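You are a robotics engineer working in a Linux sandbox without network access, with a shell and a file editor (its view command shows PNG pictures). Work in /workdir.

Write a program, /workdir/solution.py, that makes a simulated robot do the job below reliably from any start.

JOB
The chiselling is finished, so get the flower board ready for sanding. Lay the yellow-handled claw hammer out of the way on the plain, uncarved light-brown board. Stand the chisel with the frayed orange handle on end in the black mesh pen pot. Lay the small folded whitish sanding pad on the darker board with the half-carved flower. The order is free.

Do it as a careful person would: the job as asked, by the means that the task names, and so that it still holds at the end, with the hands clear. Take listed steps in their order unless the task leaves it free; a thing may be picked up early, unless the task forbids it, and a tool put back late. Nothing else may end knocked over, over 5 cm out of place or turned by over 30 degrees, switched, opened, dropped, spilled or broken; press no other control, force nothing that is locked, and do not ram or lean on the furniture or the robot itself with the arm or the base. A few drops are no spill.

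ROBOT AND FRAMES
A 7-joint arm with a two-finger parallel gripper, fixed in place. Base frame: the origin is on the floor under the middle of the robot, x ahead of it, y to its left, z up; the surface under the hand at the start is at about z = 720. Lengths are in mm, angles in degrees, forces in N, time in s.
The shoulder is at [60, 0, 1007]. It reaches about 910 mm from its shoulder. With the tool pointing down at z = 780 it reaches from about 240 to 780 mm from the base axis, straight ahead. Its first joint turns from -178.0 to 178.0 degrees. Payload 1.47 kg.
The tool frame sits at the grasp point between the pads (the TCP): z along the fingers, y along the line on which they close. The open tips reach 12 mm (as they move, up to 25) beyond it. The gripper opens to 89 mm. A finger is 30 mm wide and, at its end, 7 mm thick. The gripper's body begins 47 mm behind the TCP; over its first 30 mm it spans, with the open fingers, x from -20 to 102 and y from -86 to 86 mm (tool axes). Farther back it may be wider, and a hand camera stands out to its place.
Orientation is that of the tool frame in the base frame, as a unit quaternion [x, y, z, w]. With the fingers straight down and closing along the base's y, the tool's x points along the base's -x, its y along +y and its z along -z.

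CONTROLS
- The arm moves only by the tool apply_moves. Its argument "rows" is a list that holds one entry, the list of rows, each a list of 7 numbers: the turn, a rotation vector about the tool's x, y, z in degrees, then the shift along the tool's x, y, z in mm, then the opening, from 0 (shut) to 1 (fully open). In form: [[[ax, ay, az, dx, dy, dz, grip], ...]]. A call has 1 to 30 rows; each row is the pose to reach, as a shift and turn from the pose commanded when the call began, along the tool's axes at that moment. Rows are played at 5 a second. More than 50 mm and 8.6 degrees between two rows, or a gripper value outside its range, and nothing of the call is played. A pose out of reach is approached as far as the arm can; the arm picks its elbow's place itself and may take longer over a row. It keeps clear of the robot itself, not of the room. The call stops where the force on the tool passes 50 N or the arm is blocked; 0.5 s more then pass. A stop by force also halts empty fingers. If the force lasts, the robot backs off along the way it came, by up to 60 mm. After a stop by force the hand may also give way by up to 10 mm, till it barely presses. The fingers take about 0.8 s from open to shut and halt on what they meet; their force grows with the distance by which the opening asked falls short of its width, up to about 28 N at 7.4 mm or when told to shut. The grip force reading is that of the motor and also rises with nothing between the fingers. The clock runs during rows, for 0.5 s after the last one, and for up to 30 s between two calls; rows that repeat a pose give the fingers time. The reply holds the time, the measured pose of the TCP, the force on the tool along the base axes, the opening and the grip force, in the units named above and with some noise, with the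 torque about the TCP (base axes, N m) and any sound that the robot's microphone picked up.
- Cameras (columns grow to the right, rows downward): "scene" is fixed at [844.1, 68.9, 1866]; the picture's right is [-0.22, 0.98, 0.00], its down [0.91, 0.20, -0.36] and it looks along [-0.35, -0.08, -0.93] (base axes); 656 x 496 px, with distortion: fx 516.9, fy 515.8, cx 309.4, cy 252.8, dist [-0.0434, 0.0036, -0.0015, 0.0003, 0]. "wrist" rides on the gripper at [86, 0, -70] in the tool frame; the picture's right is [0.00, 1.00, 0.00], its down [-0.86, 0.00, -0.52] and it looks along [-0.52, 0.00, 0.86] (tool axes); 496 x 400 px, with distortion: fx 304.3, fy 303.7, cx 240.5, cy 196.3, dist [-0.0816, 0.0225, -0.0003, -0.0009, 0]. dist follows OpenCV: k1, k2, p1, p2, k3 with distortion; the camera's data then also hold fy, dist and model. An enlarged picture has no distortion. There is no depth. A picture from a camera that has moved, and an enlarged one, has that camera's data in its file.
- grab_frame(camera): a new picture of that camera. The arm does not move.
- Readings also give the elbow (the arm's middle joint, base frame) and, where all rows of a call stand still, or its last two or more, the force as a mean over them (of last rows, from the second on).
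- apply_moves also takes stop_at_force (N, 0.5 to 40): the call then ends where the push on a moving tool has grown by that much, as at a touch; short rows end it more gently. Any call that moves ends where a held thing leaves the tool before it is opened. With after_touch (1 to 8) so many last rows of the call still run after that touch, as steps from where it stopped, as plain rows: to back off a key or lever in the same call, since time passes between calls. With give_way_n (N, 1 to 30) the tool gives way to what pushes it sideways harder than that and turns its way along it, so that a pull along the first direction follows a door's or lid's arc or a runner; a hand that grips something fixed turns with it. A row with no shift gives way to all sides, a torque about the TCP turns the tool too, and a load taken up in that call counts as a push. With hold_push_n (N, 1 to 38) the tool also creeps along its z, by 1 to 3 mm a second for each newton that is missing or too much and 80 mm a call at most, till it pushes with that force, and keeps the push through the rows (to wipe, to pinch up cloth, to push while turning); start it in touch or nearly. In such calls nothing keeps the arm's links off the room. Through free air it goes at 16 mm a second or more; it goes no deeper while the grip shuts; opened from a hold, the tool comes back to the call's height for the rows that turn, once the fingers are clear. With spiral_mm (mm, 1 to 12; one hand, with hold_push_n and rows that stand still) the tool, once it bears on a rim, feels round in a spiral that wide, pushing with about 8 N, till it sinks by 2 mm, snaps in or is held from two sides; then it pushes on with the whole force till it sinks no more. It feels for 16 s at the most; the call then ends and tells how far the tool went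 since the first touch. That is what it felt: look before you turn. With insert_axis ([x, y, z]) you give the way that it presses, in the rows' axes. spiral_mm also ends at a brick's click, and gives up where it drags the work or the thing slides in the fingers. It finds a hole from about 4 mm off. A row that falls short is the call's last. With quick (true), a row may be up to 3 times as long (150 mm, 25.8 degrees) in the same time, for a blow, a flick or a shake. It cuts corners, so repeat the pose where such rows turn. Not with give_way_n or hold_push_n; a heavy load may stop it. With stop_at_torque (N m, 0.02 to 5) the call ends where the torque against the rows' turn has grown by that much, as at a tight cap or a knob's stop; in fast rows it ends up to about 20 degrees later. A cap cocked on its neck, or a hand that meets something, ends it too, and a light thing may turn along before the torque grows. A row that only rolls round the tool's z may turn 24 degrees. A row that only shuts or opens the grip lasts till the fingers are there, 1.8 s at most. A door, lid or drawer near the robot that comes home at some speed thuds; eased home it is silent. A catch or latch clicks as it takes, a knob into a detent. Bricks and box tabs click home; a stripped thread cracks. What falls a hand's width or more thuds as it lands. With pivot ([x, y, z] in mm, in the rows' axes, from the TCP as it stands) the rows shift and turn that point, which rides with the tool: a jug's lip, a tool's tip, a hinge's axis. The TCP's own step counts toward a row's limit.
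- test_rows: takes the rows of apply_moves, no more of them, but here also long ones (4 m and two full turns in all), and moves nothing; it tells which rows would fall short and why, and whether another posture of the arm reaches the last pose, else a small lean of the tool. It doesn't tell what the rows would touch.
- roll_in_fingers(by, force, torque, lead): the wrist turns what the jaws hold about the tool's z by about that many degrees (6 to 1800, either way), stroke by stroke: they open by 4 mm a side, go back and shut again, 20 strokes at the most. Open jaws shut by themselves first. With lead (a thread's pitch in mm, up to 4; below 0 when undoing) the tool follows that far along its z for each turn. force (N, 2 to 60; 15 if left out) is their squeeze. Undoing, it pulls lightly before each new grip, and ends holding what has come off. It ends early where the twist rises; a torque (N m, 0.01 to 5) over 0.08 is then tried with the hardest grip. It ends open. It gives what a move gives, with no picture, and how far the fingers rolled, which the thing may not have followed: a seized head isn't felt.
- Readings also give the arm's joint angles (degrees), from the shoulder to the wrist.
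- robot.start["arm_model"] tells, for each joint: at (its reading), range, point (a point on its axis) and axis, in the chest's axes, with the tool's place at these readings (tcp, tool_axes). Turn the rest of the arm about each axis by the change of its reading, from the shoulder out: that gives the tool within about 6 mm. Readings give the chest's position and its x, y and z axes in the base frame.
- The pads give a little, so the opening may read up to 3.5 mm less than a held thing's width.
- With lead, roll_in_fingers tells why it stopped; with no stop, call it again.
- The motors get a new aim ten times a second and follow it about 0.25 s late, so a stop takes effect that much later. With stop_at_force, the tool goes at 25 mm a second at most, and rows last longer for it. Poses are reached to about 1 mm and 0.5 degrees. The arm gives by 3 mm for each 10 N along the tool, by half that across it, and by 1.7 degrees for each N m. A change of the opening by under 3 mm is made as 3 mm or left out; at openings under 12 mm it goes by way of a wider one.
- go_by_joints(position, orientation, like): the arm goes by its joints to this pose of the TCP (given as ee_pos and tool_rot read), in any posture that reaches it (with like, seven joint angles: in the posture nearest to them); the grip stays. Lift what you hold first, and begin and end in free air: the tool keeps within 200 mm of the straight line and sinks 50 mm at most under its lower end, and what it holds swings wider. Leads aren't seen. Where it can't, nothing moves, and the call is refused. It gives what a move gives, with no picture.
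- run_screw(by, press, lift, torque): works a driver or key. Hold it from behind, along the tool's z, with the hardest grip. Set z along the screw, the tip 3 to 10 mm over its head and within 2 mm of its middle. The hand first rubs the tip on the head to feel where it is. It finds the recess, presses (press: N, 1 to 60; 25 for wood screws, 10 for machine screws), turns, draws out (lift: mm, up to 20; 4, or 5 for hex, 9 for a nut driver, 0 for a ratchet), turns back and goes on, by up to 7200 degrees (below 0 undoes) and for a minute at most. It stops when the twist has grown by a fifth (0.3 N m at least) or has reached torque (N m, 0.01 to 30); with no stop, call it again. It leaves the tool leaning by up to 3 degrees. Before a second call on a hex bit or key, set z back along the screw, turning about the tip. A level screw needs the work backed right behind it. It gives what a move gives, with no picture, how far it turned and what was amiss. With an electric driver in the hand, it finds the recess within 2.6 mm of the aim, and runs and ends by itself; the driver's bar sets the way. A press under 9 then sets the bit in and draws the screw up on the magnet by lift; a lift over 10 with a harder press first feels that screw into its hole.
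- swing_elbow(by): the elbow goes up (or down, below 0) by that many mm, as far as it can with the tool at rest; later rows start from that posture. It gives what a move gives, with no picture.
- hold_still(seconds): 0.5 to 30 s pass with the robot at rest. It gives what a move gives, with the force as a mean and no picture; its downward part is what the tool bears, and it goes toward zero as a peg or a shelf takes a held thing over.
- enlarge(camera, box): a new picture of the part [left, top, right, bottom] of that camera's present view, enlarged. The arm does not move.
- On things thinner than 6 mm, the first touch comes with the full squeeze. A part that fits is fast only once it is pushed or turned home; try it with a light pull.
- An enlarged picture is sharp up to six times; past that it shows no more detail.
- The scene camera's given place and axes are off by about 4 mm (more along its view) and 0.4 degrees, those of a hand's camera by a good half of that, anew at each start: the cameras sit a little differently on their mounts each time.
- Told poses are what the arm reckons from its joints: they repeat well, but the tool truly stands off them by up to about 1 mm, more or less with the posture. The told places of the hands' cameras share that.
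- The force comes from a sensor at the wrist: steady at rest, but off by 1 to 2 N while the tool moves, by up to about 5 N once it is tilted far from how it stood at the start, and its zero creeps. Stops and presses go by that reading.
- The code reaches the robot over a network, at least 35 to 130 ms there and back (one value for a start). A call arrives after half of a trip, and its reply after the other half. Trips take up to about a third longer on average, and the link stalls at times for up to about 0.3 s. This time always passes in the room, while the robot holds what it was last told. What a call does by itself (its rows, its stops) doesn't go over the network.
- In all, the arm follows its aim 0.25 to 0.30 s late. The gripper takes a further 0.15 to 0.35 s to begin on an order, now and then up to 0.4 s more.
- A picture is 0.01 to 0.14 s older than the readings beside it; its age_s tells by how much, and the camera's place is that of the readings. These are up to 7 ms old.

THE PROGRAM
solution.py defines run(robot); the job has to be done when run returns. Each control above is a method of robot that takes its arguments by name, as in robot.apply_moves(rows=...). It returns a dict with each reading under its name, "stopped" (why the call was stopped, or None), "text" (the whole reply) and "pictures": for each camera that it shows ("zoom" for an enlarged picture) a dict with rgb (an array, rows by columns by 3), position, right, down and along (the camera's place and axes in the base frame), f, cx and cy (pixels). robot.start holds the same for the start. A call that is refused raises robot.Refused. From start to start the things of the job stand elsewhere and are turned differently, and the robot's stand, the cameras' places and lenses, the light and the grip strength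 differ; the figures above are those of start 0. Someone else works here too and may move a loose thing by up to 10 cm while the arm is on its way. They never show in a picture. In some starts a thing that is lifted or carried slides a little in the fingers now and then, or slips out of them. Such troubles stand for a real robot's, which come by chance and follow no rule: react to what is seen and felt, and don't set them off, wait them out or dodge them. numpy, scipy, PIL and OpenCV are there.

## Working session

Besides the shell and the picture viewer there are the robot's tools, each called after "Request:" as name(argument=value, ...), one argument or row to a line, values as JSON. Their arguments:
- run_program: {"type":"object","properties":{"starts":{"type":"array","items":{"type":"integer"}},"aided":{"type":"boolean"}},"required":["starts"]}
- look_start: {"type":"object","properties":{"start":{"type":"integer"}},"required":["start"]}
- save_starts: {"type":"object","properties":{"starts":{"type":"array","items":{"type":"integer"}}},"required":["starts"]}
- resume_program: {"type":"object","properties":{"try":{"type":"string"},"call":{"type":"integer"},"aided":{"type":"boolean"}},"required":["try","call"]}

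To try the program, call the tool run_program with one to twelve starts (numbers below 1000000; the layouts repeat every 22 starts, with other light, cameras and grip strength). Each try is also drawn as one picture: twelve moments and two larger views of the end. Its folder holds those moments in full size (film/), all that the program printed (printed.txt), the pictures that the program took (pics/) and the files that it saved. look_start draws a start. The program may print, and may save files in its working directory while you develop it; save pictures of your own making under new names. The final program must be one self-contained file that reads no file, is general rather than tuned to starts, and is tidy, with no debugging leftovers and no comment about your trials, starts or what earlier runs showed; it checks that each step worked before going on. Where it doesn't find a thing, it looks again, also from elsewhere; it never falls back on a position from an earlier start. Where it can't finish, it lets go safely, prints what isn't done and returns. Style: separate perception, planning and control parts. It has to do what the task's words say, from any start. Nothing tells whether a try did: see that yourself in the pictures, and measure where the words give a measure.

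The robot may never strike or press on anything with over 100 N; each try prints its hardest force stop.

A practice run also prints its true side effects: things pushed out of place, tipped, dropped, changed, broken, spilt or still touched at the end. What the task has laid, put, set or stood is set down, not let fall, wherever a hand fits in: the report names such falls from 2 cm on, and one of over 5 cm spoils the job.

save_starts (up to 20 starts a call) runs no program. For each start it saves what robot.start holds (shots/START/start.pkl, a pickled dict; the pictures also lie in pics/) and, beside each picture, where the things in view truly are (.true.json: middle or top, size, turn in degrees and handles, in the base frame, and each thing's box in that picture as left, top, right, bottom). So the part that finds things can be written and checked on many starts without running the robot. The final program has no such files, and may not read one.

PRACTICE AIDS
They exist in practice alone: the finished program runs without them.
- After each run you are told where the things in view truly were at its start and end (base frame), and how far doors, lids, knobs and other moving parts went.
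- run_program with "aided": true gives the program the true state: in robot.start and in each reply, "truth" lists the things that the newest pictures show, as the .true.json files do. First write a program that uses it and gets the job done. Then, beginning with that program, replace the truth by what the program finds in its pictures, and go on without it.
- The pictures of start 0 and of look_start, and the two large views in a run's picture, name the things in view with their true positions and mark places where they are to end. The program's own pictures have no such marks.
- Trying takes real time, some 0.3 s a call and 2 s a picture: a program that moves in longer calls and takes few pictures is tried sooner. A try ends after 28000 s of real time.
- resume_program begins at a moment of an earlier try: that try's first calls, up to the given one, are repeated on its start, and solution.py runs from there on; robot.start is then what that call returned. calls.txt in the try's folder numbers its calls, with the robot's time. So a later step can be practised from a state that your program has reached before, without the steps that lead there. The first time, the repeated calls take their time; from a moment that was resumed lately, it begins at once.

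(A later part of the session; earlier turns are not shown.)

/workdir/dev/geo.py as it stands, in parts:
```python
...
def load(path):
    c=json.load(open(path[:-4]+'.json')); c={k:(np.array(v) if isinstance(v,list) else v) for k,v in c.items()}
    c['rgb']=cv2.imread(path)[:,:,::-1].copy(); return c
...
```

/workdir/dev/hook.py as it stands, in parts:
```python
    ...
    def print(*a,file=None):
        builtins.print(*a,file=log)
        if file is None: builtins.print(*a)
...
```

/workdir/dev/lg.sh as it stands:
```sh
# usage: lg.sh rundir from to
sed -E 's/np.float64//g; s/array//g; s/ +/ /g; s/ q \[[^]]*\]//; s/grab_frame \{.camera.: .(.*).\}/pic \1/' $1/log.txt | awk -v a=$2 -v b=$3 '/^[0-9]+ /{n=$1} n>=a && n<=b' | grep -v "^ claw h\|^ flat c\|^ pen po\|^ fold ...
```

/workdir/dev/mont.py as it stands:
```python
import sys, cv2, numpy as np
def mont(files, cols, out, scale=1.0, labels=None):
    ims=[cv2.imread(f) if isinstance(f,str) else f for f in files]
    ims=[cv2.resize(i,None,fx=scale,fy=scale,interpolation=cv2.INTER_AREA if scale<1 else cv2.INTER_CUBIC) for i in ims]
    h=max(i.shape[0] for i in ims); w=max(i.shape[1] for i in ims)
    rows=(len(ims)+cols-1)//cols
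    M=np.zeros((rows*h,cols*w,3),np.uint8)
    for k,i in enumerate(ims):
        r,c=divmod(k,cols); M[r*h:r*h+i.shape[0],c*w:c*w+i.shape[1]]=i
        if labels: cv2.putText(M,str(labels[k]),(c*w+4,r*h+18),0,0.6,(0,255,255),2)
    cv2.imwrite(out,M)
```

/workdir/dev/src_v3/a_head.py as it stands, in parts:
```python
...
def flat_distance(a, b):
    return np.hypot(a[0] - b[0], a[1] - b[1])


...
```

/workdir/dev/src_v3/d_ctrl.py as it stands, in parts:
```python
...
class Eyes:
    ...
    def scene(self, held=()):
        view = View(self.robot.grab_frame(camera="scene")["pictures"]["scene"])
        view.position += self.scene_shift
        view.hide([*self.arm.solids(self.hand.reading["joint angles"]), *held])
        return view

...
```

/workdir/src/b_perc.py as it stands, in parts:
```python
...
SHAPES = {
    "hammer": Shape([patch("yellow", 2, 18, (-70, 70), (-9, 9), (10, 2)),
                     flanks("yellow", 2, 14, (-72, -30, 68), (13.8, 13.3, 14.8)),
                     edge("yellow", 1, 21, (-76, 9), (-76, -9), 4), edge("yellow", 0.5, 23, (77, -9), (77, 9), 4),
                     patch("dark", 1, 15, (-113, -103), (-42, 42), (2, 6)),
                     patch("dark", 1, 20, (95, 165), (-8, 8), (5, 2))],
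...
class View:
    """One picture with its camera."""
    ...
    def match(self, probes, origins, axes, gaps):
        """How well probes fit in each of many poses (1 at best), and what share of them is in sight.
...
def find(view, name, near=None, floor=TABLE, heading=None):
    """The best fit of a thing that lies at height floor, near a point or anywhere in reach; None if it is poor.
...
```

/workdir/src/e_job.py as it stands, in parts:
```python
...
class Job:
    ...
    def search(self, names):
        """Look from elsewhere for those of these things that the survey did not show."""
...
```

```bash
cd /workdir; bash dev/lg.sh runs/032_start62 1 40; echo; bash dev/lg.sh runs/032_start68 1 34; echo;  bash dev/lg.sh runs/032_start63 48 86
```

```text
1 go_by t 3.9 [163.3, -386.9, 1060.2] o -75 0 0 F [0.0, 0.1, -0.1] T [-0.01, 0.0, 0.0] w 88.8 0.1 
2 pic scene
 find ('hammer', (([528.1, 557.3, 721. ]), 56.4, 0.99))
 find ('chisel', (([752.5, 215.9, 721. ]), 146.2, 0.95))
 find ('pad', (([656.9, 315.4, 721. ]), 142.4, 0.96))
 find ('pot', (([177.4, 429.4, 721. ]), 0.0, 0.91))
 find ('plain board', (([296., 642., 721.]), 51.0, 1.0))
 find ('flower board', (([456. , 192.5, 721. ]), 122.0, 1.0))
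 shows_standing_chisel False
3 go_by t 11.3 [399.3, 393.9, 1060.2] o 56 0 -0 F [-0.1, 0.2, -0.1] T [-0.04, -0.01, 0.0] w 88.8 0.1 
4 apply 9 t 14.5 [488.5, 502.2, 869.1] o 57 -0 0 F [-0.2, 0.1, 0.0] T [-0.02, -0.02, 0.0] w 45.6 0.1 
5 pic wrist
 find ('hammer', (([524.2, 565.4, 721. ]), 56.6, 0.92))
6 apply 3 t 16.1 [487.9, 513.5, 793.9] o 57 -0 0 F [-0.1, 0.0, 0.2] T [0.0, -0.01, 0.0] w 45.6 0.2 
7 pic wrist
 find ('hammer', (([524.4, 565.1, 721. ]), 56.6, 0.89))
8 apply 2 t 17.3 [493.2, 516.2, 784.6] o 56 0 0 F [0.2, 0.0, 0.3] T [0.0, 0.03, 0.0] w 45.6 0.1 
9 apply 12 5 t 20.4 [491.7, 514.9, 747.9] o 57 0 -0 F [-0.1, 0.0, 0.3] T [0.0, -0.01, 0.0] w 45.6 0.0 
10 apply 3 t 22.4 [490.8, 515.1, 748.3] o 57 0 0 F [0.0, -0.2, 0.4] T [0.03, 0.21, 0.07] w 27.6 28.0 
11 apply 8 t 24.5 [491.4, 515.6, 800.0] o 57 0 0 F [0.0, 0.1, 0.1] T [0.0, 0.01, 0.0] w 0.0 22.4 stopped in row 8: the held thing left the tool; the commanded pose is 
hammer: it slipped out of the fingers
12 apply 1 t 25.7 [491.3, 515.8, 800.1] o 57 0 0 F [-0.2, -0.3, -0.1] T [0.05, -0.02, 0.0] w 12.0 0.1 
13 apply 9 t 28.1 [491.3, 515.5, 870.3] o 57 0 0 F [-0.1, 0.2, -0.4] T [-0.02, -0.01, -0.01] w 12.0 0.1 
14 apply 10 t 30.8 [393.5, 398.0, 1058.9] o 57 0 0 F [0.0, 0.4, -0.4] T [-0.06, 0.0, 0.0] w 12.0 0.1 
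15 go_by t 34.1 [163.3, -386.7, 1060.4] o -75 0 -0 F [0.1, 0.1, 0.0] T [-0.01, 0.01, -0.01] w 12.0 0.1 
16 pic scene
 find ('hammer', (([525.2, 566.9, 721. ]), 56.9, 0.99))
 find ('chisel', (([747.8, 224.5, 721. ]), 145.9, 0.94))
 find ('pad', (([652.9, 323.7, 721. ]), 142.6, 0.96))
 find ('pot', (([173.1, 437.5, 721. ]), 0.0, 0.9))
 find ('plain board', (([294., 652., 721.]), 51.5, 1.0))
 find ('flower board', (([453., 201., 721.]), 121.8, 1.0))
 shows_standing_chisel False
17 go_by t 40.7 [393.3, 399.1, 1059.7] o 57 -0 -0 F [0.1, -0.2, -0.3] T [0.02, 0.02, 0.0] w 12.0 0.0 
18 apply 9 t 43.2 [482.6, 506.3, 869.2] o 57 -0 0 F [0.2, -0.2, 0.2] T [0.02, 0.03, 0.0] w 45.9 0.1 
19 pic wrist
 find ('hammer', (([525.1, 566.4, 721. ]), 56.6, 0.92))
20 apply 3 t 44.6 [489.5, 513.8, 793.8] o 57 0 0 F [0.2, 0.3, 0.0] T [-0.04, 0.02, 0.0] w 45.9 0.0 
21 pic wrist
 find ('hammer', (([525.2, 566.1, 721. ]), 56.6, 0.88))
22 apply 2 t 45.8 [492.5, 515.8, 784.2] o 56 -0 -0 F [0.0, -0.2, -0.2] T [0.01, 0.0, 0.0] w 45.9 0.1 
23 apply 12 5 t 48.9 [492.9, 517.4, 748.8] o 57 -0 0 F [0.0, 0.1, -0.1] T [-0.02, 0.0, 0.0] w 45.9 0.0 
24 apply 3 t 50.7 [492.6, 517.5, 748.6] o 57 -0 0 F [-0.5, 0.3, 0.1] T [-0.02, 0.02, 0.01] w 27.6 27.9 
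25 apply 8 t 52.9 [492.7, 517.4, 798.7] o 57 -0 0 F [0.2, 0.0, -6.2] T [0.01, 0.04, -0.01] w 27.6 27.6 
26 pic scene
 find ('plain board', (([289.9, 651.5, 721. ]), 52.0, 1.0))
 find ('pot', (([173.4, 436.7, 721. ]), 0.0, 0.91))
27 apply 17 t 57.2 [246.6, 595.9, 799.0] o 52 -0 0 F [0.2, -0.1, -6.2] T [0.03, 0.04, -0.02] w 27.6 28.5 
28 pic scene
 has_moved ('plain board', False)
29 apply 2 t 58.4 [245.7, 595.7, 787.4] o 52 -0 0 F [0.0, 0.2, -6.2] T [-0.02, 0.0, -0.01] w 27.6 28.0 
30 apply 19 10 t 62.8 [246.7, 597.0, 768.5] o 52 -0 -0 F [0.9, 0.3, -0.1] T [-0.11, 0.03, 0.04] w 27.6 28.2 
31 apply 2 t 65.5 [246.3, 596.5, 768.6] o 52 -0 -0 F [0.1, 0.1, -0.2] T [-0.01, 0.01, 0.01] w 50.4 0.0 
32 apply 7 t 67.5 [246.3, 596.9, 811.6] o 52 -0 -0 F [0.0, -0.1, -0.3] T [0.02, 0.0, -0.01] w 50.4 0.1 
33 apply 11 t 70.3 [215.6, 495.3, 1060.1] o 52 -0 0 F [0.1, 0.2, -0.2] T [-0.03, 0.01, -0.01] w 50.4 0.0 
34 go_by t 74.0 [162.5, -386.6, 1060.2] o -75 0 0 F [0.0, 0.1, -0.1] T [-0.01, 0.01, 0.0] w 50.4 0.2 
35 pic scene
 find ('hammer', (([281.9, 639.2, 721. ]), 51.2, 0.97))
 find ('chisel', (([747.2, 224.3, 721. ]), 145.5, 0.94))
 find ('pad', (([652.8, 323.1, 721. ]), 142.6, 0.97))
 find ('pot', (([173.7, 436.9, 721. ]), 0.0, 0.91))
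 find ('plain board', (([292., 648., 721.]), 52.1, 0.83))
 find ('flower board', (([450.5, 199.5, 721. ]), 122.5, 1.0))
 shows_standing_chisel False
36 go_by t 79.9 [550.2, 173.0, 1059.9] o -34 -0 5 F [0.2, 0.3, 0.1] T [-0.03, 0.03, -0.01] w 50.4 0.1 
37 apply 10 t 82.5 [706.9, 227.9, 868.9] o -34 -0 5 F [0.1, 0.0, -0.3] T [0.0, 0.02, 0.0] w 47.1 0.2 
38 pic wrist
 find ('chisel', (([746. , 223.8, 721. ]), 146.0, 0.94))
39 apply 3 t 84.0 [729.5, 226.3, 794.3] o -34 0 -0 F [-0.2, 0.1, 0.0] T [-0.01, -0.02, 0.0] w 47.1 0.1 
40 pic wrist
 find ('chisel', (([745.9, 223.3, 721. ]), 145.9, 0.93))

1 go_by t 3.7 [163.1, -386.1, 1060.1] o -75 -0 0 F [-0.1, -0.1, -0.1] T [0.01, -0.01, 0.0] w 88.8 0.0 
2 pic scene
 find ('hammer', (([555.4, 536.9, 721. ]), 56.9, 0.99))
 find ('chisel', (([778.9, 195.4, 721. ]), 146.2, 0.95))
 find ('pad', (([684.2, 295.8, 721. ]), 142.4, 0.95))
 find ('pot', (([349.9, 393.1, 721. ]), 0.0, 0.91))
 find ('plain board', (([334., 674., 721.]), 45.0, 1.0))
 find ('flower board', (([514., 123., 721.]), 131.2, 1.0))
 shows_standing_chisel False
3 go_by t 10.6 [419.1, 376.5, 1060.3] o 57 -0 0 F [0.1, -0.3, -0.1] T [0.03, 0.01, 0.0] w 88.8 0.0 
4 apply 9 t 13.8 [513.3, 478.8, 868.6] o 57 -0 0 F [0.0, 0.0, -0.1] T [0.0, -0.01, 0.0] w 45.5 0.0 
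5 pic wrist
 find ('hammer', (([559.8, 532.1, 721. ]), 56.2, 0.96))
6 apply 3 t 15.3 [523.9, 479.3, 793.6] o 56 -0 0 F [-0.1, 0.0, -0.1] T [0.0, -0.01, 0.0] w 45.5 0.1 
7 pic wrist
 find ('hammer', (([560.2, 532.7, 721. ]), 56.5, 0.92))
8 apply 2 t 16.6 [528.4, 484.6, 784.9] o 56 0 0 F [0.0, -0.1, -0.1] T [0.01, 0.0, 0.01] w 45.5 0.1 
9 apply 13 5 t 19.8 [527.0, 483.3, 748.7] o 56 0 -0 F [0.1, 0.0, 0.1] T [0.01, 0.01, 0.01] w 45.5 0.0 
10 apply 3 t 21.8 [527.6, 482.6, 748.7] o 56 0 -0 F [0.3, -1.8, 0.2] T [-0.02, -0.12, -0.05] w 27.6 28.2 
11 apply 8 t 23.5 [527.3, 483.0, 794.3] o 56 0 -0 F [-0.3, -0.3, -0.3] T [0.03, -0.03, 0.0] w 0.0 22.8 stopped in row 7: the held thing left the tool; the commanded pose 
hammer: it slipped out of the fingers
12 apply 1 t 24.7 [527.5, 482.9, 794.4] o 56 0 -0 F [-0.1, -0.1, 0.0] T [0.01, -0.01, 0.0] w 12.0 0.2 
13 apply 9 t 27.1 [527.5, 483.5, 864.1] o 56 0 -0 F [0.0, -0.2, -0.1] T [0.02, 0.0, 0.0] w 12.0 0.0 
14 apply 10 t 29.7 [421.7, 374.0, 1060.5] o 56 0 -0 F [0.0, -0.1, 0.2] T [0.01, -0.01, 0.0] w 12.0 0.1 
15 go_by t 32.8 [162.9, -385.9, 1060.8] o -75 0 -0 F [0.0, -0.1, 0.1] T [0.01, 0.01, 0.01] w 12.0 0.1 
16 pic scene
 find ('hammer', (([559. , 532.8, 721. ]), 56.6, 0.99))
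 find ('chisel', (([783.4, 190.6, 721. ]), 146.1, 0.95))
 find ('pad', (([688.6, 290.9, 721. ]), 142.4, 0.95))
 find ('pot', (([354.2, 388.4, 721. ]), 0.0, 0.91))
 find ('plain board', (([338., 670., 721.]), 45.0, 1.0))
 find ('flower board', (([518. , 118.5, 721. ]), 131.1, 1.0))
 shows_standing_chisel False
17 go_by t 38.8 [421.1, 374.5, 1060.1] o 56 -0 0 F [0.0, -0.1, 0.0] T [0.02, 0.0, 0.0] w 12.0 0.0 
18 apply 9 t 41.4 [517.4, 475.3, 868.7] o 57 -0 0 F [-0.1, 0.0, -0.3] T [0.0, -0.01, 0.01] w 46.0 0.1 
19 pic wrist
 find ('hammer', (([558.5, 532.6, 721. ]), 56.2, 0.95))
20 apply 3 t 42.8 [522.3, 480.4, 793.7] o 56 -0 0 F [0.0, 0.1, 0.2] T [-0.01, 0.0, 0.01] w 46.0 0.1 
21 pic wrist
 find ('hammer', (([558.6, 532.9, 721. ]), 56.1, 0.92))
22 apply 2 t 43.9 [525.9, 483.9, 784.5] o 56 0 -0 F [-0.1, -0.3, -0.1] T [0.05, -0.01, 0.01] w 46.0 0.0 
23 apply 12 5 t 46.9 [525.5, 483.7, 748.4] o 56 -0 0 F [0.0, -0.1, -0.1] T [0.0, 0.01, 0.01] w 46.0 0.1 
24 apply 3 t 48.7 [525.7, 483.6, 748.7] o 56 -0 0 F [-0.1, -0.5, 0.9] T [-0.1, 0.07, 0.0] w 27.6 28.3 
25 apply 8 t 50.9 [525.5, 483.4, 797.7] o 56 -0 0 F [0.0, -0.1, -6.1] T [0.03, 0.01, 0.01] w 27.6 28.2 
26 pic scene
 find ('plain board', (([337.5, 669.9, 721. ]), 45.0, 1.0))
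 find ('pot', (([353.6, 388.1, 721. ]), 0.0, 0.9))
27 apply 18 t 55.6 [287.0, 618.8, 799.4] o 45 -0 0 F [0.6, -0.3, -3.3] T [-0.11, 0.02, 0.05] w 27.6 28.1 
28 pic scene
 has_moved ('plain board', False)
29 apply 2 t 56.7 [286.9, 618.8, 786.2] o 45 0 0 F [-0.1, 0.0, -6.0] T [0.04, -0.03, 0.0] w 27.6 27.7 
30 apply 18 10 t 60.9 [288.0, 619.9, 770.2] o 45 0 0 F [0.1, -1.2, 2.9] T [0.03, 0.15, 0.08] w 28.1 28.1 
31 apply 2 t 63.9 [288.2, 619.8, 770.6] o 45 0 0 F [-0.2, -0.3, 0.0] T [0.03, -0.02, 0.01] w 50.4 0.0 
32 apply 7 t 65.9 [287.6, 620.1, 812.5] o 45 -0 -0 F [0.0, 0.0, -0.1] T [0.0, 0.0, 0.0] w 50.4 0.0 
33 apply 11 t 68.8 [238.7, 489.0, 1060.0] o 45 -0 -0 F [0.0, -0.3, 0.0] T [0.04, 0.0, 0.01] w 50.4 0.1 
34 go_by t 72.5 [163.4, -386.3, 1061.3] o -75 0 -0 F [0.1, -0.1, 0.0] T [0.02, 0.03, 0.0] w 50.4 0.0 

48 apply 9 t 106.5 [290.7, 405.9, 1060.4] o 164 -0 80 F [-0.2, 2.2, 1.6] T [-0.12, -0.24, 0.31] w 88.7 0.1 
49 go_by t 110.0 [162.6, -385.6, 1060.2] o -75 0 -0 F [0.2, 0.4, 0.2] T [-0.05, 0.03, 0.0] w 88.7 0.1 
50 pic scene
 find ('hammer', (([250.4, 658.6, 721. ]), 46.1, 0.97))
 find ('chisel', None)
 find ('pad', (([615.6, 286.8, 721. ]), 143.0, 0.96))
 find ('pot', (([170.1, 432.8, 721. ]), 0.0, 0.9))
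 find ('plain board', (([261.5, 666. , 721. ]), 46.4, 0.81))
 find ('flower board', (([349., 203., 721.]), 120.2, 1.0))
 shows_standing_chisel True
51 go_by t 115.6 [521.5, 239.1, 1060.2] o -37 -0 0 F [-0.3, 0.5, 0.0] T [-0.08, -0.04, 0.0] w 88.7 0.1 
52 apply 9 t 118.0 [615.9, 286.4, 868.9] o -37 -0 -0 F [-0.1, 0.5, 0.3] T [-0.05, -0.02, 0.0] w 47.3 0.0 
53 pic wrist
 find ('pad', (([619.8, 285.7, 721. ]), 142.0, 0.96))
54 apply 3 t 119.5 [620.2, 285.5, 795.5] o -38 0 -0 F [0.1, 0.6, 0.4] T [-0.08, 0.0, -0.01] w 47.3 0.1 
55 pic wrist
 find ('pad', (([618.8, 285.8, 721. ]), 141.5, 0.97))
56 apply 2 t 120.7 [618.7, 285.7, 785.0] o -39 -0 0 F [0.3, 0.3, 0.6] T [-0.03, 0.02, 0.01] w 47.3 0.1 
57 apply 12 5 t 123.7 [618.8, 286.0, 749.6] o -39 -0 -0 F [-0.1, 0.3, 0.2] T [-0.04, -0.04, 0.02] w 47.3 0.0 
58 apply 3 t 125.5 [619.0, 286.1, 750.1] o -39 -0 -0 F [0.1, 0.3, 0.6] T [-0.03, -0.01, 0.0] w 27.5 3.5 
59 apply 8 t 127.1 [618.2, 285.6, 789.0] o -39 -0 0 F [-0.2, 0.3, -0.1] T [-0.04, -0.04, 0.0] w 25.2 0.0 stopped in row 6: the held thing left the tool; the commanded pos
pad: it slipped out of the fingers
60 apply 1 t 128.1 [618.2, 285.7, 789.1] o -39 -0 0 F [-0.1, 0.5, 0.2] T [-0.07, -0.03, 0.0] w 37.1 0.1 
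61 apply 9 t 130.5 [618.4, 285.7, 859.0] o -39 -0 0 F [-0.1, 0.4, 0.2] T [-0.06, -0.03, 0.0] w 37.1 0.0 
62 apply 9 t 132.9 [522.3, 236.3, 1060.5] o -39 -0 0 F [-0.3, 0.3, -0.3] T [-0.04, -0.05, -0.01] w 37.1 0.1 
63 go_by t 135.7 [162.6, -386.1, 1059.7] o -75 -0 0 F [-0.2, 0.4, 0.3] T [-0.05, -0.03, 0.0] w 37.1 0.0 
64 pic scene
 find ('hammer', (([254.7, 657.2, 721. ]), 45.9, 0.96))
 find ('chisel', None)
 find ('pad', (([620.1, 277.8, 721. ]), 138.0, 0.95))
 find ('pot', (([174.4, 431.7, 721. ]), 0.0, 0.88))
 find ('plain board', (([265.5, 665. , 721. ]), 46.4, 0.82))
 find ('flower board', (([352.5, 202. , 721. ]), 120.4, 1.0))
 shows_standing_chisel True
65 go_by t 142.4 [526.4, 230.0, 1060.6] o -42 -0 -0 F [-0.1, 0.3, -0.1] T [-0.05, -0.02, 0.0] w 37.1 0.0 
66 apply 9 t 144.8 [619.9, 278.2, 869.4] o -42 0 0 F [-0.2, 0.3, 0.3] T [-0.05, -0.04, 0.0] w 47.3 0.1 
67 pic wrist
 find ('pad', (([620.6, 276.9, 721. ]), 137.5, 0.94))
68 apply 3 t 147.0 [621.0, 277.5, 794.8] o -43 0 0 F [0.0, 0.4, -0.2] T [-0.05, -0.01, -0.01] w 47.3 0.0 
69 pic wrist
 find ('pad', (([619.9, 277.7, 721. ]), 137.4, 0.99))
70 apply 2 t 148.2 [619.8, 277.9, 785.0] o -43 0 0 F [0.1, 0.2, 0.0] T [-0.02, 0.01, 0.0] w 47.3 0.0 
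71 apply 12 5 t 151.2 [620.2, 277.9, 750.2] o -43 0 0 F [0.0, 0.5, 0.2] T [-0.06, 0.0, 0.0] w 47.3 0.1 
72 apply 3 t 153.0 [619.6, 277.9, 750.3] o -42 -0 -0 F [0.1, 0.4, 1.0] T [-0.03, -0.03, -0.01] w 27.3 2.7 
73 apply 3 t 155.0 [619.5, 277.9, 750.6] o -42 -0 -0 F [0.1, 0.2, 1.2] T [0.0, -0.02, -0.01] w 26.4 5.7 
74 apply 8 t 157.2 [619.9, 278.0, 800.0] o -42 -0 -0 F [-0.1, 0.4, -0.1] T [-0.07, -0.04, -0.01] w 26.1 4.2 
75 pic scene
 find ('flower board', (([351.4, 201.6, 721. ]), 119.6, 1.0))
 find ('pot', (([174.4, 431.2, 721. ]), 0.0, 0.88))
76 apply 18 t 161.7 [350.2, 203.4, 799.7] o -60 0 -0 F [-0.3, 0.4, -0.1] T [-0.07, -0.05, 0.0] w 25.5 6.5 
77 pic scene
 has_moved ('flower board', False)
78 apply 2 t 162.8 [351.8, 201.7, 789.9] o -60 -0 -1 F [0.1, 0.4, 0.1] T [-0.06, 0.0, 0.01] w 25.5 5.9 
79 apply 19 5 t 167.2 [350.7, 202.0, 768.3] o -60 -0 -0 F [-0.3, 0.3, 2.1] T [-0.05, 0.0, 0.0] w 26.1 6.6 
80 apply 2 t 169.0 [350.4, 201.9, 766.9] o -60 -0 -0 F [-0.3, 0.6, 0.2] T [-0.08, -0.05, 0.0] w 50.8 0.0 
81 apply 3 t 170.2 [350.3, 201.7, 776.4] o -60 -0 -0 F [-0.2, 0.4, 0.2] T [-0.05, -0.05, 0.0] w 50.8 0.0 
82 pic wrist
 find ('pad', (([351.8, 199. , 741. ]), 119.2, 0.98))
83 apply 7 t 172.4 [351.0, 201.8, 821.6] o -60 -0 -0 F [-0.4, 0.5, 0.0] T [-0.08, -0.07, -0.01] w 50.8 0.0 
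84 apply 9 t 174.8 [351.1, 201.6, 1060.2] o -60 -0 -0 F [-0.2, 0.3, 0.1] T [-0.05, -0.04, -0.01] w 50.8 0.1 
85 go_by t 177.8 [163.2, -386.2, 1060.0] o -75 0 0 F [0.0, 0.5, 0.1] T [-0.07, -0.01, -0.01] w 50.8 0.1 
86 pic scene
 find ('hammer', (([255.1, 656.3, 721. ]), 47.5, 0.97))
 find ('chisel', None)
 find ('pad', (([351.8, 194.1, 721. ]), 120.6, 0.99))
 find ('pot', (([175. , 430.8, 721. ]), 0.0, 0.89))
 find ('plain board', (([266. , 664.5, 721. ]), 46.5, 0.82))
 find ('flower board', (([352.5, 200. , 721. ]), 119.8, 1.0))
 shows_standing_chisel True
done
```

View /workdir/runs/032_start62/film.png

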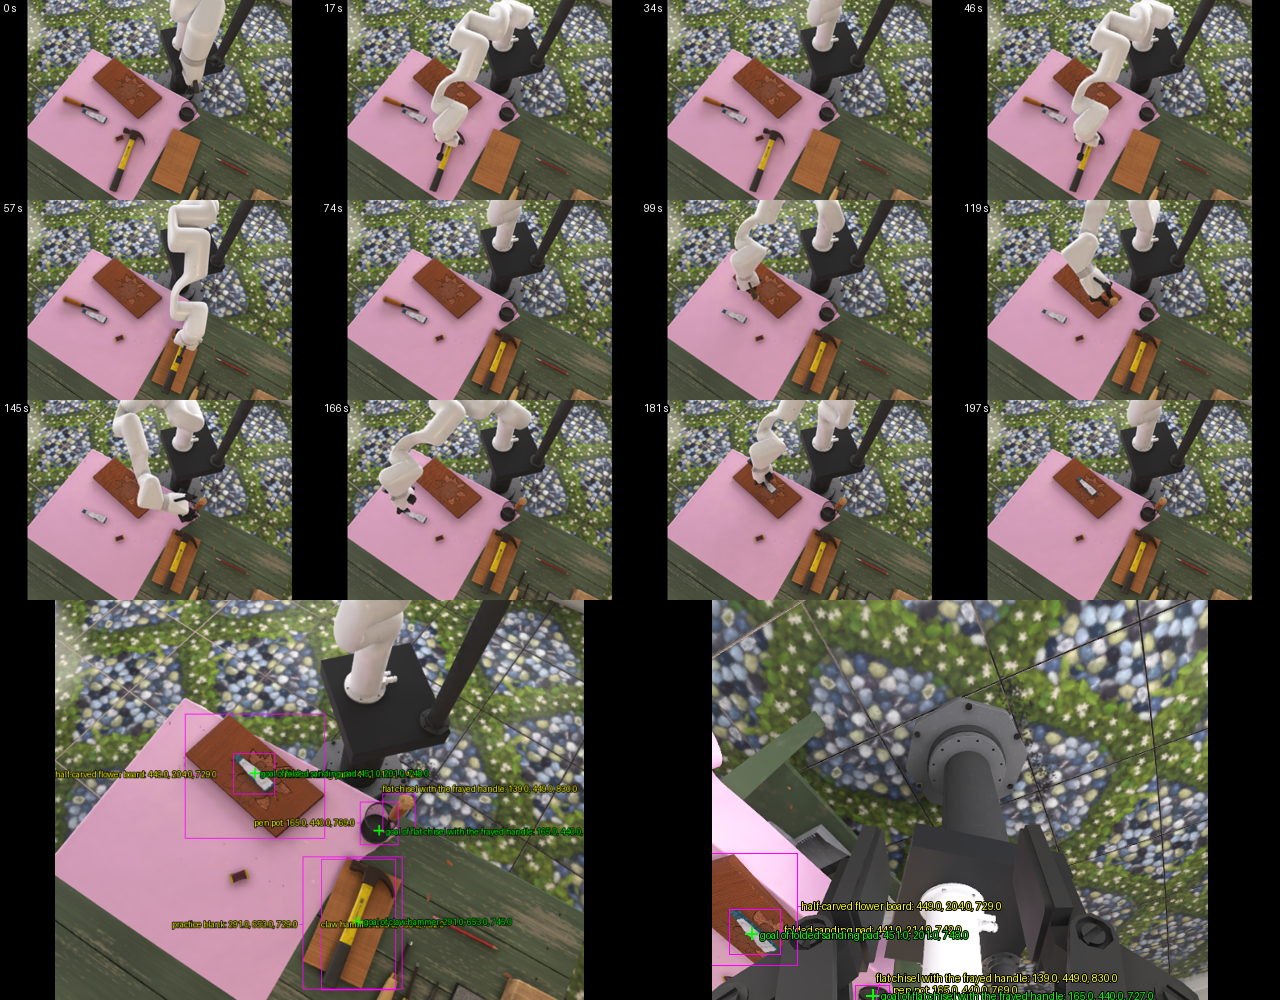

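```bash
cd /workdir && cat > dev/padgrips.py <<'E'
import re,glob,sys
for f in sorted(glob.glob('runs/*/log.txt')):
    if f<'runs/025' or f[5:8] in('028','029','030','031'): continue
    L=open(f).read().split('\n'); last=None
    for i,l in enumerate(L):
        m=re.match(r"\s+find \('(\w+)",l)
        if m: last=m.group(1)
        if last=='pad' and re.match(r'\d+ apply 1[123] 5 t',l) and float(re.search(r', ([\d.]+)\] o',l).group(1))<760:
            out=[]
            for k in L[i:i+14]:
                m=re.match(r'\d+ apply (\d+) .*, ([\d.]+)\] o (\S+) (\S+) (\S+) F \[.*?, (\S+)\] T.* w ([\d.]+) ([\d.]+) q \[.*?\] (.{0,7})',k)
                if m: out.append(f'[{m.group(1)}] z{m.group(2)} Fz{m.group(6)} w{m.group(7)} g{m.group(8)}'+(' SLIP' if 'stopped' in m.group(9) else ''))
                if len(out)>4 or out and 'SLIP' in out[-1]: break
            print(f[5:-8],re.search(r'o (\S+ \S+ \S+)',l).group(1),' | '.join(out))
E
python3 dev/padgrips.py
```

```text
025_start3 -38 -0 -0 [12] z749.3 Fz0.1 w46.8 g0.1 | [3] z749.8 Fz0.9 w27.2 g3.5 | [8] z799.7 Fz-0.8 w27.2 g4.0 | [11] z800.5 Fz-0.7 w27.2 g4.0 | [2] z789.0 Fz-0.4 w27.2 g3.8
025_start4 -38 -0 0 [12] z749.9 Fz-0.1 w47.2 g0.2 | [3] z750.6 Fz0.6 w27.2 g2.4 | [3] z750.9 Fz1.4 w26.0 g5.2 | [8] z800.9 Fz-0.4 w26.0 g5.3 | [15] z800.0 Fz-0.1 w26.0 g4.8
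025_start5 -83 -0 0 [12] z750.7 Fz0.4 w47.2 g0.0 | [3] z750.9 Fz2.0 w26.8 g4.5 | [8] z800.7 Fz0.1 w26.8 g3.8 | [14] z801.0 Fz0.1 w26.8 g3.5 | [2] z790.2 Fz0.2 w26.8 g3.8
025_start6 -38 0 -1 [12] z750.2 Fz-0.1 w46.8 g0.1 | [3] z750.6 Fz0.7 w27.2 g3.9 | [8] z800.2 Fz-1.0 w27.2 g3.9 | [15] z800.0 Fz-1.0 w27.2 g3.4 | [2] z789.5 Fz-0.9 w27.2 g3.6
026_start51 -38 -0 -0 [12] z750.4 Fz0.1 w46.8 g0.1 | [3] z750.9 Fz3.5 w25.2 g10.0 | [8] z766.9 Fz0.1 w26.0 g0.3 SLIP
026_start51 -38 -0 -0 [12] z749.4 Fz0.7 w46.8 g0.1 | [3] z749.6 Fz2.5 w27.6 g4.3 | [8] z798.3 Fz0.2 w27.2 g3.8 | [15] z799.7 Fz0.0 w27.2 g3.8 | [2] z788.6 Fz-0.3 w27.2 g4.9
026_start52 -38 -0 -0 [12] z749.6 Fz-0.1 w47.3 g0.1 | [3] z750.3 Fz0.7 w27.6 g3.3 | [8] z799.7 Fz-0.5 w27.3 g3.4 | [19] z799.8 Fz-0.3 w27.3 g3.1 | [2] z789.3 Fz-0.3 w27.3 g2.7
026_start53 -38 -1 0 [12] z749.5 Fz-0.3 w46.6 g0.0 | [3] z749.9 Fz0.4 w26.6 g3.2 | [8] z799.6 Fz-0.8 w26.6 g3.9 | [19] z799.1 Fz-0.6 w26.6 g3.1 | [2] z789.6 Fz-0.1 w26.6 g2.8
026_start54 -38 -0 -0 [12] z749.8 Fz0.1 w46.8 g0.0 | [3] z750.3 Fz1.3 w26.8 g4.2 | [8] z800.2 Fz-0.5 w26.8 g3.6 | [11] z799.9 Fz-0.3 w26.8 g4.0 | [2] z789.6 Fz-0.2 w26.8 g3.2
027_start55 -38 -0 0 [12] z749.6 Fz-0.3 w46.8 g0.1 | [3] z750.1 Fz0.7 w27.2 g3.6 | [8] z799.5 Fz-0.8 w26.7 g4.0 | [15] z800.1 Fz-0.4 w26.7 g3.4 | [2] z789.3 Fz-0.6 w26.7 g3.7
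027_start56 -82 -0 -0 [12] z749.4 Fz0.3 w46.3 g0.1 | [3] z749.8 Fz1.3 w27.3 g3.6 | [8] z799.3 Fz0.1 w27.3 g3.5 | [19] z799.6 Fz0.1 w28.9 g0.1 | [2] z795.6 Fz0.1 w25.5 g0.1 SLIP
027_start57 -38 0 -0 [12] z750.6 Fz0.0 w47.2 g0.1 | [3] z750.7 Fz1.0 w27.3 g3.3 | [8] z800.1 Fz-0.4 w27.3 g2.9 | [11] z800.9 Fz-0.5 w27.3 g3.0 | [2] z789.7 Fz-0.4 w27.3 g2.8
027_start58 -38 -0 -0 [12] z749.5 Fz0.0 w46.7 g0.1 | [3] z750.4 Fz0.7 w27.3 g4.3 | [8] z799.5 Fz-0.4 w27.3 g3.6 | [11] z800.1 Fz-0.4 w27.3 g3.6 | [2] z788.9 Fz-0.3 w27.3 g3.3
027_start59 -37 0 0 [12] z749.6 Fz0.1 w47.3 g0.0 | [3] z750.4 Fz1.3 w27.2 g3.4 | [8] z800.0 Fz-0.4 w27.2 g3.1 | [14] z799.8 Fz-0.2 w27.2 g3.6 | [2] z788.9 Fz-0.1 w27.2 g3.7
027_start60 -38 -0 -0 [12] z750.0 Fz0.1 w47.5 g0.1 | [3] z750.7 Fz0.9 w26.2 g5.4 | [8] z800.1 Fz-0.1 w24.7 g0.0 SLIP
027_start60 -43 -0 -0 [12] z749.9 Fz0.0 w46.7 g0.1 | [3] z750.3 Fz0.8 w27.0 g3.7 | [8] z800.5 Fz-0.2 w27.0 g3.0 | [11] z799.7 Fz-0.3 w27.0 g3.2 | [2] z790.1 Fz-0.1 w27.0 g2.7
032_start62 -39 0 0 [12] z750.0 Fz0.0 w47.1 g0.1 | [3] z750.3 Fz1.3 w27.3 g4.6 | [8] z799.6 Fz-0.6 w26.7 g3.8 | [15] z801.6 Fz-0.6 w26.7 g3.7 | [2] z789.1 Fz-0.2 w26.7 g4.9
032_start63 -39 -0 -0 [12] z749.6 Fz0.2 w47.3 g0.0 | [3] z750.1 Fz0.6 w27.5 g3.5 | [8] z789.0 Fz-0.1 w25.2 g0.0 SLIP
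032_start63 -43 0 0 [12] z750.2 Fz0.2 w47.3 g0.1 | [3] z750.3 Fz1.0 w27.3 g2.7 | [3] z750.6 Fz1.2 w26.4 g5.7 | [8] z800.0 Fz-0.1 w26.1 g4.2 | [18] z799.7 Fz-0.1 w25.5 g6.5
032_start64 -38 0 -0 [12] z749.8 Fz0.0 w47.3 g0.1 | [3] z749.9 Fz2.9 w27.5 g4.0 | [8] z798.8 Fz-0.3 w27.5 g3.3 | [15] z799.7 Fz-0.4 w27.5 g3.4 | [2] z788.3 Fz-0.3 w27.5 g3.4
032_start65 -38 -0 -0 [12] z749.8 Fz-0.2 w46.8 g0.0 | [3] z750.1 Fz0.6 w27.2 g3.7 | [8] z799.8 Fz-0.8 w26.9 g3.7 | [14] z799.5 Fz-0.5 w26.9 g3.2 | [2] z789.3 Fz-0.7 w26.9 g3.8
032_start66 -83 0 -0 [12] z750.2 Fz0.4 w47.2 g0.1 | [3] z750.6 Fz1.7 w26.8 g4.8 | [8] z800.3 Fz0.3 w26.8 g3.3 | [20] z799.1 Fz-0.1 w26.8 g4.1 | [2] z789.2 Fz0.4 w26.8 g3.5
032_start67 -38 -0 -0 [12] z749.0 Fz0.6 w47.4 g0.1 | [3] z750.6 Fz2.0 w26.9 g3.9 | [8] z799.7 Fz-0.4 w26.9 g4.3 | [13] z800.0 Fz-0.1 w26.9 g3.6 | [2] z789.6 Fz-0.3 w26.9 g3.8
032_start68 -38 0 -0 [12] z749.7 Fz0.1 w47.1 g0.1 | [3] z750.2 Fz1.3 w26.9 g4.6 | [8] z799.7 Fz-0.3 w26.5 g4.2 | [16] z800.3 Fz-0.1 w26.5 g4.3 | [2] z788.8 Fz-0.1 w26.5 g4.0
```

```bash
cd /workdir && grep -n "left the tool" runs/0{25,26,27,31,32}*/log.txt | sed -E 's/ F \[.*stopped/ stopped/' | cut -c1-170; n=$(grep "left the tool" runs/027_start56/log.txt | tail -1 | cut -d' ' -f1); bash dev/lg.sh runs/027_start56 $((n-6)) $((n+9))
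```

```text
runs/025_start4/log.txt:24:11 apply 8  t 25.7 [456.6, 482.1, 799.1] o 56 0 0 stopped in row 8: the held thing left the tool; the commanded pose is  
runs/025_start4/log.txt:91:46 apply 16  t 103.3 [602.1, 246.1, 803.3] o 36 0 0 stopped in row 16: the held thing left the tool; the commanded pose is 
runs/025_start4/log.txt:135:69 apply 8  t 152.4 [622.2, 231.9, 796.9] o 28 -0 -0 stopped in row 8: the held thing left the tool; the commanded pose is  
runs/026_start51/log.txt:97:60 apply 8  t 131.9 [687.3, 286.5, 766.9] o -38 -0 -0 stopped in row 4: the held thing left the tool; the commanded pose is  
runs/027_start56/log.txt:55:32 apply 16  t 62.8 [592.0, -332.4, 799.8] o -43 -0 -0 stopped in row 9: the held thing left the tool; the commanded pose is  
runs/027_start56/log.txt:351:215 apply 2  t 398.0 [328.7, -147.2, 795.6] o -89 -0 0 stopped in row 1: the held thing left the tool; the commanded pose is  
runs/027_start60/log.txt:97:60 apply 8  t 131.6 [619.8, 357.6, 800.1] o -38 0 -0 stopped in row 8: the held thing left the tool; the commanded pose is  
runs/031_start56/log.txt:63:31 apply 8  t 59.2 [582.0, -409.9, 784.1] o -80 -0 0 stopped in row 6: the held thing left the tool; the commanded pose is  
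runs/031_start56/log.txt:96:49 apply 15  t 96.2 [481.9, -25.2, 887.9] o 75 0 33 stopped in row 10: the held thing left the tool; the commanded pose is ['heard']
runs/032_start62/log.txt:21:11 apply 8  t 24.5 [491.4, 515.6, 800.0] o 57 0 0 stopped in row 8: the held thing left the tool; the commanded pose is  
runs/032_start63/log.txt:95:59 apply 8  t 127.1 [618.2, 285.6, 789.0] o -39 -0 0 stopped in row 6: the held thing left the tool; the commanded pose is  
runs/032_start68/log.txt:21:11 apply 8  t 23.5 [527.3, 483.0, 794.3] o 56 0 -0 stopped in row 7: the held thing left the tool; the commanded pose is  
209 apply 12 5 t 388.0 [590.0, -283.9, 749.4] o -82 -0 -0 F [0.3, 0.0, 0.3] T [-0.01, 0.03, 0.0] w 46.3 0.1 
210 apply 3 t 389.6 [590.0, -284.0, 749.8] o -82 -0 0 F [0.3, -0.3, 1.3] T [0.03, 0.08, 0.0] w 27.3 3.6 
211 apply 8 t 391.9 [589.3, -284.0, 799.3] o -82 -0 0 F [0.4, 0.1, 0.1] T [-0.01, 0.05, -0.01] w 27.3 3.5 
212 pic scene
 find ('flower board', None)
 find ('pot', (([312.4, 182.1, 721. ]), 0.0, 0.93))
213 apply 19 t 397.2 [329.2, -146.3, 799.6] o -89 -0 0 F [0.6, -0.1, 0.1] T [0.01, 0.08, -0.01] w 28.9 0.1 
214 pic scene
 has_moved ('flower board', False)
215 apply 2 t 398.0 [328.7, -147.2, 795.6] o -89 -0 0 F [0.6, -0.1, 0.1] T [0.01, 0.08, 0.0] w 25.5 0.1 stopped in row 1: the held thing left the tool; the commanded pose
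pad: it slipped out of the fingers
216 apply 1 t 399.4 [328.6, -147.3, 795.6] o -89 -0 0 F [0.6, -0.2, 0.2] T [0.03, 0.08, -0.01] w 37.7 0.0 
217 apply 9 t 401.8 [328.1, -147.0, 866.2] o -89 -0 0 F [0.4, 0.2, 0.1] T [-0.02, 0.05, 0.0] w 37.7 0.0 
218 apply 8 t 404.1 [328.5, -146.6, 1058.8] o -89 -0 0 F [0.4, 0.2, 0.2] T [-0.03, 0.05, -0.01] w 37.7 0.1 
219 go_by t 406.3 [163.1, -386.7, 1060.7] o -75 -0 -0 F [0.6, 0.3, 0.4] T [-0.04, 0.09, -0.01] w 37.7 0.1 
220 pic scene
 find ('hammer', (([572.7, 213.1, 721. ]), -11.2, 0.95))
 find ('chisel', (([ 583.2, -392.6, 721. ]), 111.2, 0.94))
 find ('pad', (([ 320.9, -153.1, 721. ]), 85.2, 1.0))
 find ('pot', (([312.8, 181.9, 721. ]), 0.0, 0.93))
 find ('plain board', (([584.5, 206.5, 721. ]), 170.1, 0.79))
 find ('flower board', (([ 327. , -146.5, 721. ]), 90.9, 1.0))
 standing_chisel (([0., 0., 1.]), 16, 0.0)
not done: the chisel is not at the pot
```

```bash
cd /workdir && cat > dev/movers.py <<'E'
import re,glob,sys,numpy as np
for f in sorted(glob.glob('runs/*/log.txt')):
    if f<'runs/'+sys.argv[1] or f[5:8] in('028','029','030'): continue
    last={}; out=[]; n=0
    for l in open(f):
        m=re.match(r'(\d+) ',l)
        if m: n=int(m.group(1))
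        m=re.match(r"\s+find \('([\w ]+)', \(array\(\[([^]]*)\]\), (?:np.float64\()?([-\d.]+)",l)
        if m:
            p=np.array([float(x) for x in m.group(2).split(',')]); k=m.group(1)
            if k in last and np.linalg.norm((p-last[k])[:2])>25: out.append(f'{n}:{k} {np.linalg.norm((p-last[k])[:2]):.0f}')
            last[k]=p
    print(f[5:-8],out)
E
python3 dev/movers.py 025
```

```text
025_start3 ['21:hammer 278', '68:pad 162']
025_start4 ['35:hammer 243', '51:chisel 90', '51:pad 836', '111:pad 834', '111:pot 26', '129:pad 234']
025_start5 ['21:hammer 233', '68:pad 216']
025_start6 ['21:hammer 272', '69:pad 235']
026_start51 ['21:hammer 269', '51:pot 31', '82:pad 236']
026_start52 ['21:hammer 257', '51:chisel 725', '68:pad 294']
026_start53 ['21:hammer 271', '69:pad 292']
026_start54 ['21:hammer 226', '68:pad 161']
027_start55 ['21:hammer 323', '101:pad 238']
027_start56 ['21:hammer 255', '37:chisel 38', '220:pad 298']
027_start57 ['21:hammer 257', '68:pad 159']
027_start58 ['21:hammer 275', '69:pad 163']
027_start59 ['21:hammer 269', '68:pad 214']
027_start60 ['21:hammer 280', '82:pad 166']
031_start51 ['21:hammer 269', '70:pad 226']
031_start56 ['21:hammer 254', '54:chisel 392', '113:pad 297', '117:pad 371']
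031_start60 ['21:hammer 282', '78:pad 162']
031_start61 ['21:hammer 213', '51:chisel 651', '70:pad 173']
032_start62 ['35:hammer 254', '89:pad 238']
032_start63 ['21:hammer 268', '82:pad 279']
032_start64 ['21:hammer 270', '67:pad 226']
032_start65 ['21:hammer 319', '67:pad 219']
032_start66 ['21:hammer 272', '51:chisel 870', '68:pad 311']
032_start67 ['21:hammer 255', '67:pad 199']
032_start68 ['35:hammer 262', '81:pad 238']
```

```bash
cd /workdir && ls runs/032_start66 runs/032_start66/pics | head -40; grep -A7 "^51 " runs/032_start66/log.txt | cut -c1-150; cat > dev/t19.py <<'E'
exec(open('dev/lib.py').read())
for run in sorted(glob.glob('runs/02[5-7]*')+glob.glob('runs/03[1-9]*')):
    fs=sorted(glob.glob(run+'/pics/*scene.png'))
    if len(fs)<2: continue
    a,b=[View(load(f)) for f in fs[:2]]; out=[]
    for n in SHAPES:
        q=find(b,n); p=q and find(a,n,q.point)
        out.append(f'{n[:6]} '+('-' if not p else f'{flat_distance(p.point,q.point):.0f}'))
    print(run,fs[0][-13:],out,flush=True)
E
python3 dev/t19.py
```

```text
runs/032_start66:
calls.txt
film
film.png
log.txt
pics
printed.txt
solution.py
start.pkl
truth.json

runs/032_start66/pics:
000_scene.json
000_scene.png
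000_wrist.json
000_wrist.png
002_scene.json
002_scene.png
006_wrist.json
006_wrist.png
008_wrist.json
008_wrist.png
014_scene.json
014_scene.png
016_scene.json
016_scene.png
025_scene.json
025_scene.png
029_wrist.json
029_wrist.png
031_wrist.json
031_wrist.png
042_wrist.json
042_wrist.png
047_wrist.json
047_wrist.png
060_wrist.json
060_wrist.png
064_scene.json
064_scene.png
51 grab_frame {'camera': 'scene'}
     find ('hammer', (array([593.1, 238.9, 721. ]), 0.4, 0.92))
     find ('chisel', (array([238.9, 379.4, 721. ]), -49.1, 0.79))
     find ('pad', (array([ 588.1, -284.6,  721. ]), 97.6, 0.94))
     find ('pot', (array([322.6, 281.9, 721. ]), 0.0, 0.87))
     find ('plain board', (array([612.5, 235. , 721. ]), -179.6, 0.78))
     find ('flower board', (array([373.5, -54. , 721. ]), 86.6, 1.0))
     shows_standing_chisel True
runs/025_start3 000_scene.png ['hammer 0', 'chisel 0', 'pad 0', 'pot 1', 'plain  0', 'flower 0']
runs/025_start4 000_scene.png ['hammer 0', 'chisel 0', 'pad 0', 'pot 0', 'plain  0', 'flower 2']
runs/025_start5 000_scene.png ['hammer 0', 'chisel 1', 'pad 1', 'pot 0', 'plain  0', 'flower 6']
runs/025_start6 000_scene.png ['hammer 0', 'chisel 0', 'pad 0', 'pot 0', 'plain  1', 'flower 1']
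runs/026_start51 000_scene.png ['hammer 0', 'chisel 0', 'pad 0', 'pot 0', 'plain  0', 'flower 0']
runs/026_start52 000_scene.png ['hammer 0', 'chisel 0', 'pad 0', 'pot 0', 'plain  0', 'flower 0']
runs/026_start53 000_scene.png ['hammer 0', 'chisel 2', 'pad 0', 'pot 0', 'plain  0', 'flower 0']
runs/026_start54 000_scene.png ['hammer 0', 'chisel 0', 'pad 0', 'pot 0', 'plain  0', 'flower 0']
runs/027_start55 000_scene.png ['hammer 0', 'chisel 0', 'pad 0', 'pot 1', 'plain  0', 'flower 0']
runs/027_start56 000_scene.png ['hammer 0', 'chisel 1', 'pad 0', 'pot 1', 'plain  0', 'flower -']
runs/027_start57 000_scene.png ['hammer 0', 'chisel 2', 'pad 0', 'pot 0', 'plain  3', 'flower 6']
runs/027_start58 000_scene.png ['hammer 0', 'chisel 0', 'pad 0', 'pot 0', 'plain  0', 'flower 0']
runs/027_start59 000_scene.png ['hammer 0', 'chisel 0', 'pad 0', 'pot 0', 'plain  1', 'flower 0']
runs/027_start60 000_scene.png ['hammer 0', 'chisel 2', 'pad 0', 'pot 1', 'plain  0', 'flower 0']
runs/031_start51 000_scene.png ['hammer 0', 'chisel 0', 'pad 0', 'pot 0', 'plain  0', 'flower 0']
runs/031_start56 000_scene.png ['hammer 0', 'chisel 2', 'pad 0', 'pot 0', 'plain  0', 'flower -']
runs/031_start60 000_scene.png ['hammer 0', 'chisel 2', 'pad 0', 'pot 1', 'plain  0', 'flower 0']
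runs/031_start61 000_scene.png ['hammer 0', 'chisel 0', 'pad 0', 'pot 0', 'plain  1', 'flower 0']
runs/032_start62 000_scene.png ['hammer 0', 'chisel 1', 'pad 0', 'pot 0', 'plain  0', 'flower 0']
runs/032_start63 000_scene.png ['hammer 0', 'chisel 0', 'pad 0', 'pot 0', 'plain  2', 'flower 3']
runs/032_start64 000_scene.png ['hammer 0', 'chisel 0', 'pad 0', 'pot 0', 'plain  0', 'flower 5']
runs/032_start65 000_scene.png ['hammer 0', 'chisel 0', 'pad 0', 'pot 0', 'plain  1', 'flower 0']
runs/032_start66 000_scene.png ['hammer 0', 'chisel 0', 'pad 1', 'pot 0', 'plain  0', 'flower 0']
runs/032_start67 000_scene.png ['hammer 0', 'chisel 0', 'pad 0', 'pot 0', 'plain  0', 'flower 0']
runs/032_start68 000_scene.png ['hammer 0', 'chisel 1', 'pad 0', 'pot 0', 'plain  0', 'flower 0']
```

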